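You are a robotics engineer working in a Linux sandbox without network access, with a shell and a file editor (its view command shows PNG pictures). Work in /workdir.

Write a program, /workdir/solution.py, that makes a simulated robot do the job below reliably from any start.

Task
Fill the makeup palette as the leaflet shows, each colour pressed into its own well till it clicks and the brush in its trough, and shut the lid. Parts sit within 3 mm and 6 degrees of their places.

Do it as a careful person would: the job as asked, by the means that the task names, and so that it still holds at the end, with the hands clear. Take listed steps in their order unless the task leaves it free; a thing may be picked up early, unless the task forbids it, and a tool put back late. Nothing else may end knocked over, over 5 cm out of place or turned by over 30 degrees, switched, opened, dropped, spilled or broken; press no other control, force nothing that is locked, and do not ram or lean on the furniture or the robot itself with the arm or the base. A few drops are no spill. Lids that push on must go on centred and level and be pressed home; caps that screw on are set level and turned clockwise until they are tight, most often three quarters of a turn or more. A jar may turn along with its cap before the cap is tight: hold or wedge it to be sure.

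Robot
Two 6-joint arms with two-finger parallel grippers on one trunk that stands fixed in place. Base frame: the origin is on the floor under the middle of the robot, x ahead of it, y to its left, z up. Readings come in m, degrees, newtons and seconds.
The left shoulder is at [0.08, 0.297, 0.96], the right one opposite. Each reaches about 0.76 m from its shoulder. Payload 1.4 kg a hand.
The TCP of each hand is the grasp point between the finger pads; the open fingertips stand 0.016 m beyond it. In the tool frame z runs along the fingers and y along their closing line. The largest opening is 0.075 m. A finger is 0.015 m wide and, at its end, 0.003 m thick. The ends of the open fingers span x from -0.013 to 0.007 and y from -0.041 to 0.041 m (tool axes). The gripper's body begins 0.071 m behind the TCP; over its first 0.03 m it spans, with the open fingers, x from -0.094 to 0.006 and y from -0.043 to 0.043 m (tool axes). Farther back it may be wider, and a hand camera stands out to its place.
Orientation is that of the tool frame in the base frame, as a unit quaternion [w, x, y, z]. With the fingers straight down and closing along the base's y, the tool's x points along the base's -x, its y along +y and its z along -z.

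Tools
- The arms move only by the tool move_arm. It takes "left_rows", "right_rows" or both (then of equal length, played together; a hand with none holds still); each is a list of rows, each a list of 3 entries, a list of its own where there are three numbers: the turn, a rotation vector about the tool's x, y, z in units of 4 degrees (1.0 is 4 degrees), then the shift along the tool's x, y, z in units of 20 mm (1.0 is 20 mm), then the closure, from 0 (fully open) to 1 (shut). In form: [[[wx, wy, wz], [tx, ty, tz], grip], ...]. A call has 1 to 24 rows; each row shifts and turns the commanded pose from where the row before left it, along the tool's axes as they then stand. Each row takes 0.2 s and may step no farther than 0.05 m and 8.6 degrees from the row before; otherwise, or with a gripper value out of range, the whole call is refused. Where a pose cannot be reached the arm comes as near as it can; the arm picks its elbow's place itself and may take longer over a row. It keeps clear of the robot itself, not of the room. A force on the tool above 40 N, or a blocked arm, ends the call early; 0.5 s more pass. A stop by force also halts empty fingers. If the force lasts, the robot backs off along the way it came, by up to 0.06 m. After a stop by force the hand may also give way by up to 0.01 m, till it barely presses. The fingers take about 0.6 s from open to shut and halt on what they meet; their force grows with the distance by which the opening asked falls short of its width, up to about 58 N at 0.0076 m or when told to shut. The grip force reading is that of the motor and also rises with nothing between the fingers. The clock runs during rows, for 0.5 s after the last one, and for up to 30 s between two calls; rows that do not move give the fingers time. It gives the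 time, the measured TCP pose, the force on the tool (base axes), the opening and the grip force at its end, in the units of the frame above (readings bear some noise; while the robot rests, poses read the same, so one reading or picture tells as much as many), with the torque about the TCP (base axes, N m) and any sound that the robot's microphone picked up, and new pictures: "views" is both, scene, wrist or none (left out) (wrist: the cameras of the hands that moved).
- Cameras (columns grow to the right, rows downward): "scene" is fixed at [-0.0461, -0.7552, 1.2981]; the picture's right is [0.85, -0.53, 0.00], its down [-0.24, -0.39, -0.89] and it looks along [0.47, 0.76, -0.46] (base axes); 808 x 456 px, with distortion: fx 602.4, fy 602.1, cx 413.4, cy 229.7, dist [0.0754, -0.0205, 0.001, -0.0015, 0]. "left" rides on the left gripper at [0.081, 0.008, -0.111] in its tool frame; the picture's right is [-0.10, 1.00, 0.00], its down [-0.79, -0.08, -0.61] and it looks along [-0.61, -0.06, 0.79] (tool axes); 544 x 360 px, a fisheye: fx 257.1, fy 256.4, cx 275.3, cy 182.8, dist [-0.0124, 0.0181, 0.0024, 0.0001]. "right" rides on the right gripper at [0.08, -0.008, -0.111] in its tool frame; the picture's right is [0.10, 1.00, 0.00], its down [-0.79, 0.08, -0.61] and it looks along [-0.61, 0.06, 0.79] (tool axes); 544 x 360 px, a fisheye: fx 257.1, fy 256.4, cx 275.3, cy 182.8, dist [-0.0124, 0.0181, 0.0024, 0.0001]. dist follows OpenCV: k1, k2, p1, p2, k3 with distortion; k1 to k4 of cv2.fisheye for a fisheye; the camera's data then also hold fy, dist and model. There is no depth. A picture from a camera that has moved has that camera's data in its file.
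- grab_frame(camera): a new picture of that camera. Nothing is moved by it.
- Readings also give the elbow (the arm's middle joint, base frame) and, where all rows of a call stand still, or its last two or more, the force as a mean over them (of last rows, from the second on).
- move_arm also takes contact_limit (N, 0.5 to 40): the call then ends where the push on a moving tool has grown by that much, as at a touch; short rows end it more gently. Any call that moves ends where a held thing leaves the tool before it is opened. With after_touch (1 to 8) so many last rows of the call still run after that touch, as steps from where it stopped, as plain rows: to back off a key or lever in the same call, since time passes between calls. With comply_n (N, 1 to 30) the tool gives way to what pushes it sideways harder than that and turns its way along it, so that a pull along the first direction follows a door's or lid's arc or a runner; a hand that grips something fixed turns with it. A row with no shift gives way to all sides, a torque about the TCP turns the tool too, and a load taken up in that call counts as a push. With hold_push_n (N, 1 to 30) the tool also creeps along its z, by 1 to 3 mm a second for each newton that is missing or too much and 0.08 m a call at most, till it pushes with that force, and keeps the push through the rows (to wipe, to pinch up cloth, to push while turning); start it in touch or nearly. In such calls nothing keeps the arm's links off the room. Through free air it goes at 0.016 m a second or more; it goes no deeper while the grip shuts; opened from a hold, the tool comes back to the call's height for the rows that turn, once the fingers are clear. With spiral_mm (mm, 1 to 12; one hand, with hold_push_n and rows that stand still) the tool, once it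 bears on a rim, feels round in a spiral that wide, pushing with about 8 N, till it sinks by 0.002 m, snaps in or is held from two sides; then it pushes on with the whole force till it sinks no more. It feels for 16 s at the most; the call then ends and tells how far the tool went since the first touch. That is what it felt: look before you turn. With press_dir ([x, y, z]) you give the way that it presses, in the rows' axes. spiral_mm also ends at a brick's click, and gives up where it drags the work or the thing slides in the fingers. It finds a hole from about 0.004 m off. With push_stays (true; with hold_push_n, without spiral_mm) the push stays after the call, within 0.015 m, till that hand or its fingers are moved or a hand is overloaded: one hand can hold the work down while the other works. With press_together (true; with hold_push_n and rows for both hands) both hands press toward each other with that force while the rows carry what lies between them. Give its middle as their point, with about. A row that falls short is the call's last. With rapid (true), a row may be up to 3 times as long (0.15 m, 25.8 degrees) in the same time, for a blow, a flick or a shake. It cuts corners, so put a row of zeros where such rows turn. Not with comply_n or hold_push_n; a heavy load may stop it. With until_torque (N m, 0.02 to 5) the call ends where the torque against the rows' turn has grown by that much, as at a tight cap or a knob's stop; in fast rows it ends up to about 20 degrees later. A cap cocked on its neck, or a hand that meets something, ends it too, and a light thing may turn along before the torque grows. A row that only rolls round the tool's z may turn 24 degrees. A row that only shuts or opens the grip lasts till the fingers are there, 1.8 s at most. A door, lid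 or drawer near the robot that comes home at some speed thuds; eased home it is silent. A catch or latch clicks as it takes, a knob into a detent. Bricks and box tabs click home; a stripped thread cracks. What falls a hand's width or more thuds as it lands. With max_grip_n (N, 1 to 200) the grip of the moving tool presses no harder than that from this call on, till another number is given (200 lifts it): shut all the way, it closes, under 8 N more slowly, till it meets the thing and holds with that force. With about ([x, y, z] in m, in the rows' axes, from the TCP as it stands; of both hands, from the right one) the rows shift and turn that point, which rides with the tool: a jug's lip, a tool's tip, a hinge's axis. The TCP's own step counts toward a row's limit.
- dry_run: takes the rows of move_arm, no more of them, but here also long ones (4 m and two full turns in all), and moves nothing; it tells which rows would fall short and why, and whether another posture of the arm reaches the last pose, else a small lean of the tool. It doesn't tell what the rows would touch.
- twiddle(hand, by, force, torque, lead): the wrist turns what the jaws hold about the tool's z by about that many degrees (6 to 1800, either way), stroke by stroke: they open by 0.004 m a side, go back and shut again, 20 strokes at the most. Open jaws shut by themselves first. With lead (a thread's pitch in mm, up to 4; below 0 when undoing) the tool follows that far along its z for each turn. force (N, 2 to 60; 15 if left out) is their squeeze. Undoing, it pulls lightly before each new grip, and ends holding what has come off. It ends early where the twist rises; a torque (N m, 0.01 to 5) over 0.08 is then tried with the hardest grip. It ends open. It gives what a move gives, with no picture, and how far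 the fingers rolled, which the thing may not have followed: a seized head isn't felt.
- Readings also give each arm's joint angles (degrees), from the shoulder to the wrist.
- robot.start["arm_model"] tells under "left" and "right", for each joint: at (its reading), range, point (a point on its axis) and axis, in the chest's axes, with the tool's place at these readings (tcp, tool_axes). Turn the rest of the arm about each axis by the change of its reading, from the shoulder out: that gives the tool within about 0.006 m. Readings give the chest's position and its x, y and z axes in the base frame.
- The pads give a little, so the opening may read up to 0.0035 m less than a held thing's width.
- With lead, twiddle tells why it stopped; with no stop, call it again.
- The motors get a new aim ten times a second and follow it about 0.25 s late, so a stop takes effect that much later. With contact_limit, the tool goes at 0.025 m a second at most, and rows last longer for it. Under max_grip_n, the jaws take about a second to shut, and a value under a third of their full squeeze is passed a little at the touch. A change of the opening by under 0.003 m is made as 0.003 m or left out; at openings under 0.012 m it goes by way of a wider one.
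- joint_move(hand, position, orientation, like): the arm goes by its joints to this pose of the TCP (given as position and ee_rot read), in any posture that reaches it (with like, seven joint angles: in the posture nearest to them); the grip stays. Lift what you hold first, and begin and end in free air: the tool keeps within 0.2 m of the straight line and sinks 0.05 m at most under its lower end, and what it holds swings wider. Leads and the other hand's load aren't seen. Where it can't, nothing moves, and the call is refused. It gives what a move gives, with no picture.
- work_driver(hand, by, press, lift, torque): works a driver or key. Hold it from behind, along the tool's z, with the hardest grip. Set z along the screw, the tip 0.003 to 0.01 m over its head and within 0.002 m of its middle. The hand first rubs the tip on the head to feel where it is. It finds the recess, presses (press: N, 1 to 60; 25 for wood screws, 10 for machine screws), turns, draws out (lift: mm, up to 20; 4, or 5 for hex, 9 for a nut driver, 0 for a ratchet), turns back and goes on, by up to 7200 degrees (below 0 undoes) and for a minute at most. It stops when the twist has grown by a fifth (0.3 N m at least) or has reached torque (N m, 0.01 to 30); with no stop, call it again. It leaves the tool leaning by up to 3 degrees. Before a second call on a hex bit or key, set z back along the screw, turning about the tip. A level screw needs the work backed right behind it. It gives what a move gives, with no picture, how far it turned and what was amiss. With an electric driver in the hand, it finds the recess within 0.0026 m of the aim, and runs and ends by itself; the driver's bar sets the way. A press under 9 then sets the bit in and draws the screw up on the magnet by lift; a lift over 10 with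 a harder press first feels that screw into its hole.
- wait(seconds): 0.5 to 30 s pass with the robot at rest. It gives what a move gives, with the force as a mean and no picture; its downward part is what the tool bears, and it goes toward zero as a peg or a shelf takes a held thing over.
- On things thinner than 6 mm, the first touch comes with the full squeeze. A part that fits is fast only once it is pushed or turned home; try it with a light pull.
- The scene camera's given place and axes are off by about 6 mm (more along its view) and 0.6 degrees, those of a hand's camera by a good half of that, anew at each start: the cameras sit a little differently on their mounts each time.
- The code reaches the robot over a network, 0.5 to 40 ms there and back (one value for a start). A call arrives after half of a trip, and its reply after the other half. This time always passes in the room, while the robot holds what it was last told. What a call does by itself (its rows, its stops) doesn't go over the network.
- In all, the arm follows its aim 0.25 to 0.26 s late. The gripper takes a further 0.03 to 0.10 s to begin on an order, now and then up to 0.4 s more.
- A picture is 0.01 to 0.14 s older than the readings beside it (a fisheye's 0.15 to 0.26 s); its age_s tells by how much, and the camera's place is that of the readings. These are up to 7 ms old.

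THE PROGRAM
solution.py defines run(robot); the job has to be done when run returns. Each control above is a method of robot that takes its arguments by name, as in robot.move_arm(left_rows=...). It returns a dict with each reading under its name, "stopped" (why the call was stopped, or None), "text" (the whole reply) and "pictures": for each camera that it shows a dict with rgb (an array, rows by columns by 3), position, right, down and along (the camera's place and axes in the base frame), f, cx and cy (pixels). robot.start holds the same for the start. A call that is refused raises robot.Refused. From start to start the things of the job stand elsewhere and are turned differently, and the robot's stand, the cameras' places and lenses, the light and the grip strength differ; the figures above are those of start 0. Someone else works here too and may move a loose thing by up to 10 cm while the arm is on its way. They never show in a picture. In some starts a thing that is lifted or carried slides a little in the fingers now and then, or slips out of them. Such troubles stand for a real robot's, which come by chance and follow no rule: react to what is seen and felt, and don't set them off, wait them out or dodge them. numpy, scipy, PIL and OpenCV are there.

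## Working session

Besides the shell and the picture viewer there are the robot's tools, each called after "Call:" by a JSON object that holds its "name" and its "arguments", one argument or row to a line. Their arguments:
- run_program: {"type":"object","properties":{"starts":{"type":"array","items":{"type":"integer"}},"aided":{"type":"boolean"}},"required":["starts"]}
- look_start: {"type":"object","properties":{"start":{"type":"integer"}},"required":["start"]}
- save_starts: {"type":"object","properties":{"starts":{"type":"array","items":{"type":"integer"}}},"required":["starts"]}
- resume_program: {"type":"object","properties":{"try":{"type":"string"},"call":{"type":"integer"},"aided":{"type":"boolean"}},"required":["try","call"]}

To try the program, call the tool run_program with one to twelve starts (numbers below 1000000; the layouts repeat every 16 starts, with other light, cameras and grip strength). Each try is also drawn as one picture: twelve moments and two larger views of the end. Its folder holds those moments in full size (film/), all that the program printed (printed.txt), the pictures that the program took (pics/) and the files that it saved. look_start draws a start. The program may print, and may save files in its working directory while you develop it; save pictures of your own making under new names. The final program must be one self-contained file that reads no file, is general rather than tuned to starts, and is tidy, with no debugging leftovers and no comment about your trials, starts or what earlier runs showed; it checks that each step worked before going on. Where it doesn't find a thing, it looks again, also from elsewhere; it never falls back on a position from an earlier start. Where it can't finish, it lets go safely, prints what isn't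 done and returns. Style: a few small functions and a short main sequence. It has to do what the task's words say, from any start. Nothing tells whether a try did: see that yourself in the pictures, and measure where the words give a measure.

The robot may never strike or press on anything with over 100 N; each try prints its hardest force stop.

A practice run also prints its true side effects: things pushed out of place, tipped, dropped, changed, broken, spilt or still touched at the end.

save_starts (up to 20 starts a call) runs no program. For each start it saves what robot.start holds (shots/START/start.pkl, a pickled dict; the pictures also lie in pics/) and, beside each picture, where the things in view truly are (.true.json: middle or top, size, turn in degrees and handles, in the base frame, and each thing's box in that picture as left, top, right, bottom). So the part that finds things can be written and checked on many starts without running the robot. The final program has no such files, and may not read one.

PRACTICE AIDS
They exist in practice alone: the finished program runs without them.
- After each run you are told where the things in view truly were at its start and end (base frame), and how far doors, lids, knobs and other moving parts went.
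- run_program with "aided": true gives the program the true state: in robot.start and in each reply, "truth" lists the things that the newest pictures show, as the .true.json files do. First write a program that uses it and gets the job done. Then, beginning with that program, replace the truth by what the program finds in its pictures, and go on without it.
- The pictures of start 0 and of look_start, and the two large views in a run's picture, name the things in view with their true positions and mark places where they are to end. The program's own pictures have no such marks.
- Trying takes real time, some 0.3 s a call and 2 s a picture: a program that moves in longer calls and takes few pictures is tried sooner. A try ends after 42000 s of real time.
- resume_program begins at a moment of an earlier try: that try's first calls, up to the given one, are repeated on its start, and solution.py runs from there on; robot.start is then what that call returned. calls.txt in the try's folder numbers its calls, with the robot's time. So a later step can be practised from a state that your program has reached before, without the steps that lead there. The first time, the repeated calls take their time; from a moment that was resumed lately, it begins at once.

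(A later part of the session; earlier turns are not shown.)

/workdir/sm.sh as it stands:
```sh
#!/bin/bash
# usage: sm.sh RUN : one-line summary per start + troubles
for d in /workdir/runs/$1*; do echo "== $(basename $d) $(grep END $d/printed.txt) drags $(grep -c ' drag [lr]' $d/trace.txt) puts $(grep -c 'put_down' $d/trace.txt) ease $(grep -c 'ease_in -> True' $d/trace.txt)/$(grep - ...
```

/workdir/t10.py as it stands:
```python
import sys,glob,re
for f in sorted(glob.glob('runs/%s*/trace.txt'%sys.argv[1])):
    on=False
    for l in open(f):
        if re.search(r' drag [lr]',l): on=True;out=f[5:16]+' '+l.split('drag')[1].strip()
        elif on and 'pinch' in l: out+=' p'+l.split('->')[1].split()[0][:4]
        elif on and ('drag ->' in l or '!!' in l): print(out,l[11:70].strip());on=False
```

Call:
{"name": "run_program", "arguments": {
  "starts": [69,85,79,101,95,92],
  "aided": true
}}

```text
start 69: the program ran to its end; ended at 1990 s after 1439 calls; force stops 0; side effects: none; picture: runs/031_start69/film.png
truly, at the start (base frame, m): makeup palette middle [0.638, -0.053, 0.746], turned 71.0 degrees; palette brush middle [0.676, -0.26, 0.746], turned -151.0 degrees; eye shadow pan middle [0.518, 0.138, 0.746], turned -134.0 degrees; eye shadow pan middle [0.49, 0.279, 0.746], turned -163.0 degrees; eye shadow pan middle [0.622, 0.38, 0.746], turned 137.0 degrees; eye shadow pan middle [0.448, 0.123, 0.746], turned -91.0 degrees; eye shadow pan middle [0.567, 0.258, 0.746], turned -109.0 degrees; eye shadow pan middle [0.521, 0.443, 0.746], turned -137.0 degrees; eye shadow pan middle [0.437, 0.366, 0.746], turned -155.0 degrees; eye shadow pan middle [0.573, 0.313, 0.746], turned -87.0 degrees; blush pan middle [0.464, 0.035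, 0.746], turned -19.0 degrees; blush pan middle [0.411, -0.157, 0.746], turned 63.0 degrees; blush pan middle [0.539, -0.354, 0.746], turned -25.0 degrees; blush pan middle [0.483, -0.268, 0.746], turned 171.0 degrees; door lever middle [0.239, 0.622, 1.021], turned to -0.0 degrees (shut 0.0, open 40.0); palette lid middle [0.525, -0.015, 0.814], turned to 118.0 degrees (shut 0.0, open 118.0)
truly, at the end (base frame, m): makeup palette middle [0.588, -0.151, 0.746], turned -42.0 degrees; palette brush middle [0.657, -0.215, 0.752], turned 48.0 degrees; eye shadow pan middle [0.55, -0.056, 0.753], turned 137.0 degrees; eye shadow pan middle [0.584, -0.087, 0.753], turned 48.0 degrees; eye shadow pan middle [0.618, -0.118, 0.753], turned -42.0 degrees; eye shadow pan middle [0.653, -0.149, 0.753], turned -132.0 degrees; eye shadow pan middle [0.521, -0.089, 0.753], turned 48.0 degrees; eye shadow pan middle [0.555, -0.12, 0.753], turned 48.0 degrees; eye shadow pan middle [0.589, -0.151, 0.753], turned 48.0 degrees; eye shadow pan middle [0.623, -0.181, 0.753], turned 138.0 degrees; blush pan middle [0.49, -0.123, 0.752], turned 32.0 degrees; blush pan middle [0.525, -0.153, 0.752], turned 85.0 degrees; blush pan middle [0.559, -0.184, 0.752], turned 24.0 degrees; blush pan middle [0.593, -0.215, 0.752], turned 147.0 degrees; door middle [-0.05, 0.622, 0.999], turned to 0.0 degrees (shut 0.0, open 100.0); palette lid middle [0.588, -0.152, 0.762], turned to -0.0 degrees (shut 0.0, open 118.0)
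truly, parts that move: door lever turns from 0 (shut) to 40 (open) degrees: -0 at the start, -0 to -0 on the way, -0 at the end; palette lid turns from 0 (shut) to 118 (open) degrees: 118 at the start, -0 to 118 on the way, -0 at the end; door turns from 0 (shut) to 100 (open) degrees: 0 at the start, 0 to 0 on the way, 0 at the end
END t 1989.8 calls 1439 empty [] lid 0

start 85: the program ran to its end; ended at 1496 s after 992 calls; force stops 0; side effects: none; picture: runs/031_start85/film.png
truly, at the start (base frame, m): makeup palette middle [0.638, -0.053, 0.746], turned 71.0 degrees; palette brush middle [0.676, -0.259, 0.746], turned -151.0 degrees; eye shadow pan middle [0.518, 0.138, 0.746], turned -134.0 degrees; eye shadow pan middle [0.49, 0.28, 0.746], turned -163.0 degrees; eye shadow pan middle [0.621, 0.38, 0.746], turned 137.0 degrees; eye shadow pan middle [0.448, 0.123, 0.746], turned -91.0 degrees; eye shadow pan middle [0.567, 0.258, 0.746], turned -109.0 degrees; eye shadow pan middle [0.521, 0.443, 0.746], turned -137.0 degrees; eye shadow pan middle [0.437, 0.367, 0.746], turned -155.0 degrees; eye shadow pan middle [0.573, 0.313, 0.746], turned -87.0 degrees; blush pan middle [0.464, 0.035, 0.746], turned -19.0 degrees; blush pan middle [0.411, -0.156, 0.746], turned 63.0 degrees; blush pan middle [0.539, -0.354, 0.746], turned -25.0 degrees; blush pan middle [0.483, -0.268, 0.746], turned 171.0 degrees; door lever middle [0.239, 0.622, 1.021], turned to -0.0 degrees (shut 0.0, open 40.0); palette lid middle [0.525, -0.015, 0.814], turned to 118.0 degrees (shut 0.0, open 118.0)
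truly, at the end (base frame, m): makeup palette middle [0.476, -0.135, 0.746], turned 104.0 degrees; palette brush middle [0.676, -0.259, 0.746], turned -151.0 degrees; eye shadow pan middle [0.454, -0.235, 0.753], turned -77.0 degrees; eye shadow pan middle [0.443, -0.191, 0.753], turned -166.0 degrees; eye shadow pan middle [0.432, -0.146, 0.753], turned 104.0 degrees; eye shadow pan middle [0.422, -0.101, 0.753], turned -76.0 degrees; eye shadow pan middle [0.497, -0.225, 0.753], turned -166.0 degrees; eye shadow pan middle [0.486, -0.18, 0.753], turned 14.0 degrees; eye shadow pan middle [0.475, -0.136, 0.753], turned 104.0 degrees; eye shadow pan middle [0.464, -0.091, 0.753], turned -166.0 degrees; blush pan middle [0.541, -0.214, 0.752], turned 41.0 degrees; blush pan middle [0.53, -0.17, 0.752], turned 78.0 degrees; blush pan middle [0.519, -0.125, 0.752], turned 34.0 degrees; blush pan middle [0.508, -0.08, 0.752], turned -109.0 degrees; palette lid middle [0.361, -0.163, 0.814], turned to 118.0 degrees (shut 0.0, open 118.0); door lever middle [0.239, 0.622, 1.021], turned to -0.0 degrees (shut 0.0, open 40.0)
truly, parts that move: door lever turns from 0 (shut) to 40 (open) degrees: -0 at the start, -0 to -0 on the way, -0 at the end; palette lid turns from 0 (shut) to 118 (open) degrees: 118 at the start, 117.9 to 118 on the way, 118 at the end; door turns from 0 (shut) to 100 (open) degrees: 0 at the start, 0 to 0 on the way, 0 at the end
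END t 1496.3 calls 992 empty [12] lid 2.059488517353309

start 79: the program ran to its end; ended at 1098 s after 754 calls; force stops 0; side effects: none; picture: runs/031_start79/film.png
truly, at the start (base frame, m): makeup palette middle [0.578, 0.026, 0.746], turned 179.0 degrees; palette brush middle [0.489, -0.173, 0.746], turned -60.0 degrees; eye shadow pan middle [0.37, 0.063, 0.746], turned 0.0 degrees; eye shadow pan middle [0.309, 0.098, 0.746], turned 25.0 degrees; eye shadow pan middle [0.448, 0.392, 0.746], turned -95.0 degrees; eye shadow pan middle [0.366, 0.19, 0.746], turned 119.0 degrees; eye shadow pan middle [0.483, 0.287, 0.746], turned 145.0 degrees; eye shadow pan middle [0.419, 0.032, 0.746], turned -5.0 degrees; eye shadow pan middle [0.393, 0.254, 0.746], turned -5.0 degrees; eye shadow pan middle [0.486, 0.157, 0.746], turned -45.0 degrees; blush pan middle [0.676, -0.099, 0.746], turned -140.0 degrees; blush pan middle [0.317, -0.121, 0.746], turned -145.0 degrees; blush pan middle [0.32, -0.331, 0.746], turned 87.0 degrees; blush pan middle [0.312, 0.036, 0.746], turned 170.0 degrees; palette lid middle [0.576, -0.093, 0.814], turned to 118.0 degrees (shut 0.0, open 118.0); palette leaflet middle [0.652, 0.34, 0.873], turned -84.0 degrees
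truly, at the end (base frame, m): makeup palette middle [0.419, 0.079, 0.746], turned -164.0 degrees; palette brush middle [0.328, 0.053, 0.752], turned -74.0 degrees; eye shadow pan middle [0.52, 0.062, 0.753], turned -74.0 degrees; eye shadow pan middle [0.476, 0.049, 0.753], turned 16.0 degrees; eye shadow pan middle [0.431, 0.036, 0.753], turned -164.0 degrees; eye shadow pan middle [0.387, 0.023, 0.753], turned 16.0 degrees; eye shadow pan middle [0.507, 0.104, 0.753], turned 17.0 degrees; eye shadow pan middle [0.463, 0.091, 0.753], turned -74.0 degrees; eye shadow pan middle [0.419, 0.078, 0.753], turned -74.0 degrees; eye shadow pan middle [0.375, 0.065, 0.753], turned -163.0 degrees; blush pan middle [0.495, 0.147, 0.752], turned 123.0 degrees; blush pan middle [0.451, 0.134, 0.752], turned -173.0 degrees; blush pan middle [0.406, 0.121, 0.752], turned 81.0 degrees; blush pan middle [0.362, 0.108, 0.752], turned 130.0 degrees; palette lid middle [0.419, 0.08, 0.762], turned to -0.0 degrees (shut 0.0, open 118.0); palette leaflet middle [0.652, 0.34, 0.873], turned -84.0 degrees
truly, parts that move: palette lid turns from 0 (shut) to 118 (open) degrees: 118 at the start, -0 to 118 on the way, -0 at the end; door lever turns from 0 (shut) to 40 (open) degrees: -0 at the start, -0 to -0 on the way, -0 at the end
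END t 1098.4 calls 754 empty [] lid 0

start 101: the program ran to its end; ended at 2530 s after 1622 calls; force stops 0; side effects: none; picture: runs/031_start101/film.png
truly, at the start (base frame, m): makeup palette middle [0.638, -0.053, 0.746], turned 71.0 degrees; palette brush middle [0.676, -0.26, 0.746], turned -151.0 degrees; eye shadow pan middle [0.518, 0.138, 0.746], turned -134.0 degrees; eye shadow pan middle [0.49, 0.279, 0.746], turned -163.0 degrees; eye shadow pan middle [0.622, 0.38, 0.746], turned 137.0 degrees; eye shadow pan middle [0.448, 0.123, 0.746], turned -91.0 degrees; eye shadow pan middle [0.567, 0.258, 0.746], turned -109.0 degrees; eye shadow pan middle [0.521, 0.443, 0.746], turned -137.0 degrees; eye shadow pan middle [0.437, 0.366, 0.746], turned -155.0 degrees; eye shadow pan middle [0.573, 0.313, 0.746], turned -87.0 degrees; blush pan middle [0.464, 0.035, 0.746], turned -19.0 degrees; blush pan middle [0.411, -0.157, 0.746], turned 63.0 degrees; blush pan middle [0.539, -0.354, 0.746], turned -25.0 degrees; blush pan middle [0.483, -0.268, 0.746], turned 171.0 degrees; door lever middle [0.239, 0.622, 1.021], turned to -0.0 degrees (shut 0.0, open 40.0); palette lid middle [0.525, -0.015, 0.814], turned to 118.0 degrees (shut 0.0, open 118.0)
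truly, at the end (base frame, m): makeup palette middle [0.519, -0.148, 0.746], turned 100.0 degrees; palette brush middle [0.488, 0.209, 0.746], turned -151.0 degrees; eye shadow pan middle [0.49, -0.246, 0.753], turned -81.0 degrees; eye shadow pan middle [0.482, -0.201, 0.753], turned -171.0 degrees; eye shadow pan middle [0.475, -0.156, 0.753], turned -170.0 degrees; eye shadow pan middle [0.467, -0.11, 0.753], turned -80.0 degrees; eye shadow pan middle [0.534, -0.239, 0.753], turned -80.0 degrees; eye shadow pan middle [0.526, -0.193, 0.753], turned -170.0 degrees; eye shadow pan middle [0.538, -0.11, 0.759], turned 5.0 degrees; eye shadow pan middle [0.573, 0.313, 0.746], turned -87.0 degrees; blush pan middle [0.64, -0.152, 0.746], turned 29.0 degrees; blush pan middle [0.441, 0.268, 0.746], turned 152.0 degrees; blush pan middle [0.638, -0.073, 0.746], turned -4.0 degrees; blush pan middle [0.49, 0.317, 0.746], turned 164.0 degrees; palette lid middle [0.402, -0.168, 0.814], turned to 118.0 degrees (shut 0.0, open 118.0); door lever middle [0.239, 0.622, 1.021], turned to -0.0 degrees (shut 0.0, open 40.0)
truly, parts that move: door lever turns from 0 (shut) to 40 (open) degrees: -0 at the start, -0 to -0 on the way, -0 at the end; palette lid turns from 0 (shut) to 118 (open) degrees: 118 at the start, 116.8 to 118 on the way, 118 at the end; door turns from 0 (shut) to 100 (open) degrees: 0 at the start, 0 to 0 on the way, 0 at the end
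END t 2529.9 calls 1622 empty [6, 7, 8, 9, 10, 11, 12] lid 2.059488517353309

start 95: the program ran to its end; ended at 1245 s after 866 calls; force stops 0; side effects: none; picture: runs/031_start95/film.png
truly, at the start (base frame, m): makeup palette middle [0.578, 0.026, 0.746], turned 179.0 degrees; palette brush middle [0.489, -0.173, 0.746], turned -60.0 degrees; eye shadow pan middle [0.37, 0.063, 0.746], turned 0.0 degrees; eye shadow pan middle [0.309, 0.098, 0.746], turned 25.0 degrees; eye shadow pan middle [0.448, 0.392, 0.746], turned -95.0 degrees; eye shadow pan middle [0.366, 0.19, 0.746], turned 119.0 degrees; eye shadow pan middle [0.483, 0.287, 0.746], turned 145.0 degrees; eye shadow pan middle [0.419, 0.032, 0.746], turned -5.0 degrees; eye shadow pan middle [0.393, 0.254, 0.746], turned -5.0 degrees; eye shadow pan middle [0.486, 0.157, 0.746], turned -45.0 degrees; blush pan middle [0.676, -0.099, 0.746], turned -140.0 degrees; blush pan middle [0.317, -0.121, 0.746], turned -145.0 degrees; blush pan middle [0.32, -0.331, 0.746], turned 87.0 degrees; blush pan middle [0.312, 0.036, 0.746], turned 170.0 degrees; palette lid middle [0.576, -0.093, 0.814], turned to 118.0 degrees (shut 0.0, open 118.0); palette leaflet middle [0.652, 0.34, 0.873], turned -84.0 degrees
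truly, at the end (base frame, m): makeup palette middle [0.416, 0.046, 0.746], turned 147.0 degrees; palette brush middle [0.339, 0.098, 0.752], turned -122.0 degrees; eye shadow pan middle [0.469, -0.042, 0.753], turned -123.0 degrees; eye shadow pan middle [0.43, -0.017, 0.753], turned -32.0 degrees; eye shadow pan middle [0.392, 0.008, 0.753], turned 147.0 degrees; eye shadow pan middle [0.353, 0.033, 0.753], turned 57.0 degrees; eye shadow pan middle [0.493, -0.005, 0.753], turned -32.0 degrees; eye shadow pan middle [0.454, 0.02, 0.753], turned -123.0 degrees; eye shadow pan middle [0.416, 0.045, 0.753], turned -122.0 degrees; eye shadow pan middle [0.377, 0.07, 0.753], turned -123.0 degrees; blush pan middle [0.517, 0.033, 0.752], turned 75.0 degrees; blush pan middle [0.479, 0.058, 0.752], turned 158.0 degrees; blush pan middle [0.44, 0.083, 0.752], turned 83.0 degrees; blush pan middle [0.401, 0.108, 0.752], turned 69.0 degrees; door lever middle [0.139, 0.622, 1.021], turned to -0.0 degrees (shut 0.0, open 40.0); palette lid middle [0.417, 0.047, 0.762], turned to -0.0 degrees (shut 0.0, open 118.0)
truly, parts that move: palette lid turns from 0 (shut) to 118 (open) degrees: 118 at the start, -0 to 118 on the way, -0 at the end; door lever turns from 0 (shut) to 40 (open) degrees: -0 at the start, -0 to -0 on the way, -0 at the end
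END t 1244.6 calls 866 empty [] lid 0

start 92: the program ran to its end; ended at 1102 s after 758 calls; force stops 0; side effects: none; picture: runs/031_start92/film.png
truly, at the start (base frame, m): makeup palette middle [0.474, -0.029, 0.746], turned -92.0 degrees; palette brush middle [0.614, -0.213, 0.746], turned -161.0 degrees; eye shadow pan middle [0.591, 0.081, 0.746], turned -28.0 degrees; eye shadow pan middle [0.557, 0.181, 0.746], turned -52.0 degrees; eye shadow pan middle [0.416, 0.226, 0.746], turned -21.0 degrees; eye shadow pan middle [0.345, 0.064, 0.746], turned -43.0 degrees; eye shadow pan middle [0.379, 0.168, 0.746], turned -148.0 degrees; eye shadow pan middle [0.478, 0.201, 0.746], turned 90.0 degrees; eye shadow pan middle [0.588, 0.274, 0.746], turned 163.0 degrees; eye shadow pan middle [0.44, 0.347, 0.746], turned -42.0 degrees; blush pan middle [0.663, -0.078, 0.746], turned 13.0 degrees; blush pan middle [0.593, -0.34, 0.746], turned 71.0 degrees; blush pan middle [0.485, -0.228, 0.746], turned -91.0 degrees; blush pan middle [0.365, -0.239, 0.746], turned 46.0 degrees; palette lid middle [0.593, -0.034, 0.814], turned to 118.0 degrees (shut 0.0, open 118.0); door lever middle [0.189, 0.572, 1.021], turned to -0.0 degrees (shut 0.0, open 40.0)
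truly, at the end (base frame, m): makeup palette middle [0.449, 0.013, 0.746], turned -44.0 degrees; palette brush middle [0.516, -0.053, 0.752], turned 46.0 degrees; eye shadow pan middle [0.414, 0.109, 0.753], turned -44.0 degrees; eye shadow pan middle [0.447, 0.077, 0.753], turned -135.0 degrees; eye shadow pan middle [0.48, 0.045, 0.753], turned -134.0 degrees; eye shadow pan middle [0.513, 0.013, 0.753], turned -44.0 degrees; eye shadow pan middle [0.384, 0.078, 0.753], turned -134.0 degrees; eye shadow pan middle [0.416, 0.045, 0.753], turned 46.0 degrees; eye shadow pan middle [0.449, 0.013, 0.753], turned 136.0 degrees; eye shadow pan middle [0.482, -0.019, 0.753], turned -134.0 degrees; blush pan middle [0.352, 0.045, 0.752], turned 35.0 degrees; blush pan middle [0.385, 0.013, 0.752], turned 105.0 degrees; blush pan middle [0.418, -0.019, 0.752], turned -47.0 degrees; blush pan middle [0.451, -0.051, 0.752], turned 90.0 degrees; door lever middle [0.189, 0.572, 1.021], turned to -0.0 degrees (shut 0.0, open 40.0); door middle [-0.1, 0.572, 0.999], turned to 0.0 degrees (shut 0.0, open 100.0)
truly, parts that move: palette lid turns from 0 (shut) to 118 (open) degrees: 118 at the start, -0 to 118 on the way, -0 at the end; door lever turns from 0 (shut) to 40 (open) degrees: -0 at the start, -0 to -0 on the way, -0 at the end; door turns from 0 (shut) to 100 (open) degrees: 0 at the start, 0 to 0 on the way, 0 at the end
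END t 1102.1 calls 758 empty [] lid 0
```

```bash
cd /workdir; ./sm.sh 031 100 9; python t10.py 031
```

```text
== 031_start101 END t 2529.9 calls 1622 empty [6, 7, 8, 9, 10, 11, 12] lid 2.059488517353309 drags 17 puts 18 ease 8/11
 287.1 181 !! Trouble: the well can't be reached with this grip
 381.8 261 !! Trouble: the fingers are at the wrong height
 591.8 404 !! Trouble: stopped in row 2 (right hand): the held thing left the tool; the commanded po
 630.5 430 !! Trouble: a thing or its well is out of reach
 690.3 459 !! Trouble: stopped in row 5 (right hand): the held thing left the tool; the commanded po
1155.1 797 !! Trouble: a thing doesn't sit right in its well
1195.2 823 !! Trouble: the thing has moved
1315.2 915 !! Trouble: a thing doesn't sit right in its well
1403.4 968 !! Trouble: the rib is not between the fingers
== 031_start69 END t 1989.8 calls 1439 empty [] lid 0 drags 2 puts 15 ease 13/19
 162.8  88 !! Trouble: the fingers are at the wrong height
 312.8 194 !! Trouble: the fingers are at the wrong height
 455.3 307 !! Trouble: the thing doesn't go into its well
 716.5 495 !! Trouble: there is no room for the palette
1019.9 701 !! Trouble: the fingers are at the wrong height
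1131.2 785 !! Trouble: the fingers are at the wrong height
1252.4 878 !! Trouble: the fingers are at the wrong height
1435.1 1004 !! Trouble: the fingers are at the wrong height
1455.9 1023 !! Trouble: the fingers are at the wrong height
== 031_start79 END t 1098.4 calls 754 empty [] lid 0 drags 2 puts 5 ease 13/13
 152.7  91 !! Trouble: there is no room for the palette
1098.4 754 !! The palette is filled and shut.
== 031_start85 END t 1496.3 calls 992 empty [12] lid 2.059488517353309 drags 3 puts 10 ease 12/12
 342.5 216 !! Trouble: the fingers are at the wrong height
 548.6 351 !! Trouble: stopped in row 4 (right hand): the held thing left the tool; the commanded po
 784.7 510 !! Trouble: the thing has moved
 916.6 609 !! Trouble: a thing or its well is out of reach
1315.1 897 !! Trouble: a thing or its well is out of reach
1324.5 901 !! Trouble: a thing or its well is out of reach
1332.8 904 !! Trouble: a thing or its well is out of reach
1340.2 907 !! Trouble: a thing or its well is out of reach
1353.8 913 !! Trouble: a thing or its well is out of reach
== 031_start92 END t 1102.1 calls 758 empty [] lid 0 drags 2 puts 5 ease 13/13
 455.0 284 !! Trouble: the thing has moved
 571.1 366 !! Trouble: the thing has moved
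1102.1 758 !! The palette is filled and shut.
== 031_start95 END t 1244.6 calls 866 empty [] lid 0 drags 2 puts 8 ease 13/13
  82.4  34 !! Trouble: the thing has moved
 923.3 647 !! Trouble: the palette has moved
1051.9 738 !! Trouble: the palette has moved
1244.6 866 !! The palette is filled and shut.
031_start10 right (0.643,-0.051,72) (0.478,-0.059,98) p16.2 p14.8 p15.1 !! Trouble: stopped in row 2 (right hand): the held thing l
031_start10 right (0.577,-0.056,75) (0.479,-0.066,99) p14.8 p14.5 p14.5 p15.1 !! Trouble: stopped in row 5 (right hand): the held thing l
031_start10 right (0.510,-0.052,81) (0.469,0.104,89) !! Trouble: the rib is not between the fingers
031_start10 right (0.506,-0.049,81) (0.467,0.102,90) !! Trouble: the rib is not between the fingers
031_start10 right (0.505,-0.049,81) (0.467,0.104,86) !! Trouble: the rib is not between the fingers
031_start10 right (0.505,-0.049,81) (0.471,0.107,87) !! Trouble: the rib is not between the fingers
031_start10 right (0.506,-0.049,81) (0.467,0.106,87) !! Trouble: the rib is not between the fingers
031_start10 right (0.506,-0.049,81) (0.473,0.109,88) !! Trouble: the rib is not between the fingers
031_start10 right (0.507,-0.049,81) (0.466,0.105,90) !! Trouble: the rib is not between the fingers
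031_start10 right (0.507,-0.049,81) (0.470,0.107,86) !! Trouble: the rib is not between the fingers
031_start10 right (0.506,-0.049,81) (0.469,0.106,91) !! Trouble: the rib is not between the fingers
031_start10 right (0.506,-0.049,81) (0.472,0.112,86) !! Trouble: the rib is not between the fingers
031_start10 right (0.506,-0.049,81) (0.468,0.105,89) !! Trouble: the rib is not between the fingers
031_start10 right (0.506,-0.049,81) (0.468,0.103,91) !! Trouble: the rib is not between the fingers
031_start10 right (0.507,-0.049,81) (0.476,0.108,85) !! Trouble: the rib is not between the fingers
031_start10 right (0.506,-0.049,81) (0.511,-0.215,126) p14.5 p17.7 p17.4 !! Trouble: stopped in row 5 (right hand): the held thing
031_start10 right (0.516,-0.079,89) (0.511,-0.214,124) p17.7 p14.5 p14.8 !! Trouble: stopped in row 4 (right hand): the held thing
031_start69 right (0.643,-0.050,73) (0.589,-0.154,17) p18.2 p14.6 p14.6 p14.6 p14.6 p14.6 drag -> (0.595,-0.148,25)
031_start69 right (0.593,-0.151,24) (0.595,-0.147,-45) p17.5 drag -> (0.596,-0.151,-41)
031_start79 left (0.590,0.032,180) (0.423,0.002,-166) p16.0 p15.6 p15.6 p16.3 drag -> (0.434,-0.003,-167)
031_start79 left (0.433,-0.001,-166) (0.426,0.094,-162) p17.5 drag -> (0.436,0.083,-163)
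031_start85 right (0.644,-0.053,72) (0.487,-0.051,97) p16.8 p14.6 p15.1 !! Trouble: stopped in row 4 (right hand): the held thing l
031_start85 right (0.562,-0.044,76) (0.479,0.015,80) p15.0 p14.6 p14.5 p14.5 p14.5 drag -> (0.485,0.021,79)
031_start85 left (0.481,0.017,78) (0.492,-0.147,108) p18.2 drag -> (0.478,-0.134,104)
031_start92 right (0.484,-0.034,-93) (0.471,-0.123,-43) p16.5 drag -> (0.471,-0.120,-50)
031_start92 right (0.470,-0.123,-52) (0.459,-0.016,-44) p17.7 drag -> (0.463,0.007,-45)
031_start95 left (0.592,0.031,180) (0.421,-0.016,-172) p16.1 p15.6 p16.1 p16.3 p16.6 drag -> (0.431,-0.014,-168)
031_start95 left (0.422,-0.011,-167) (0.426,0.032,141) p18.4 !! Trouble: the palette has moved
```

```bash
cd /workdir && ls && wc -l src/*.py
```

```text
__pycache__
build.sh
cal.py
dev.py
ed.py
fing.py
geo.py
inject_drop.py
intr.py
kin.py
lay.py
lint.py
mont.py
old
ov.py
pics
rl.py
runs
shots
sm.sh
solution.py
src
start0
sv.py
t1.py
t10.py
t2.py
t3.py
t4.py
t5.py
t6.py
t7.py
t8.py
t9.py
tr.sh
v
   159 src/a_geometry.py
   162 src/b_pictures.py
    89 src/c_models.py
    83 src/d_calibration.py
   153 src/e_arm.py
   159 src/f_room.py
   334 src/g_plan.py
   105 src/h_see.py
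    59 src/i_leaflet.py
   266 src/j_things.py
   211 src/k_travel.py
   289 src/m_handle.py
    92 src/n_main.py
    91 src/z_dev.py
  2252 total
```

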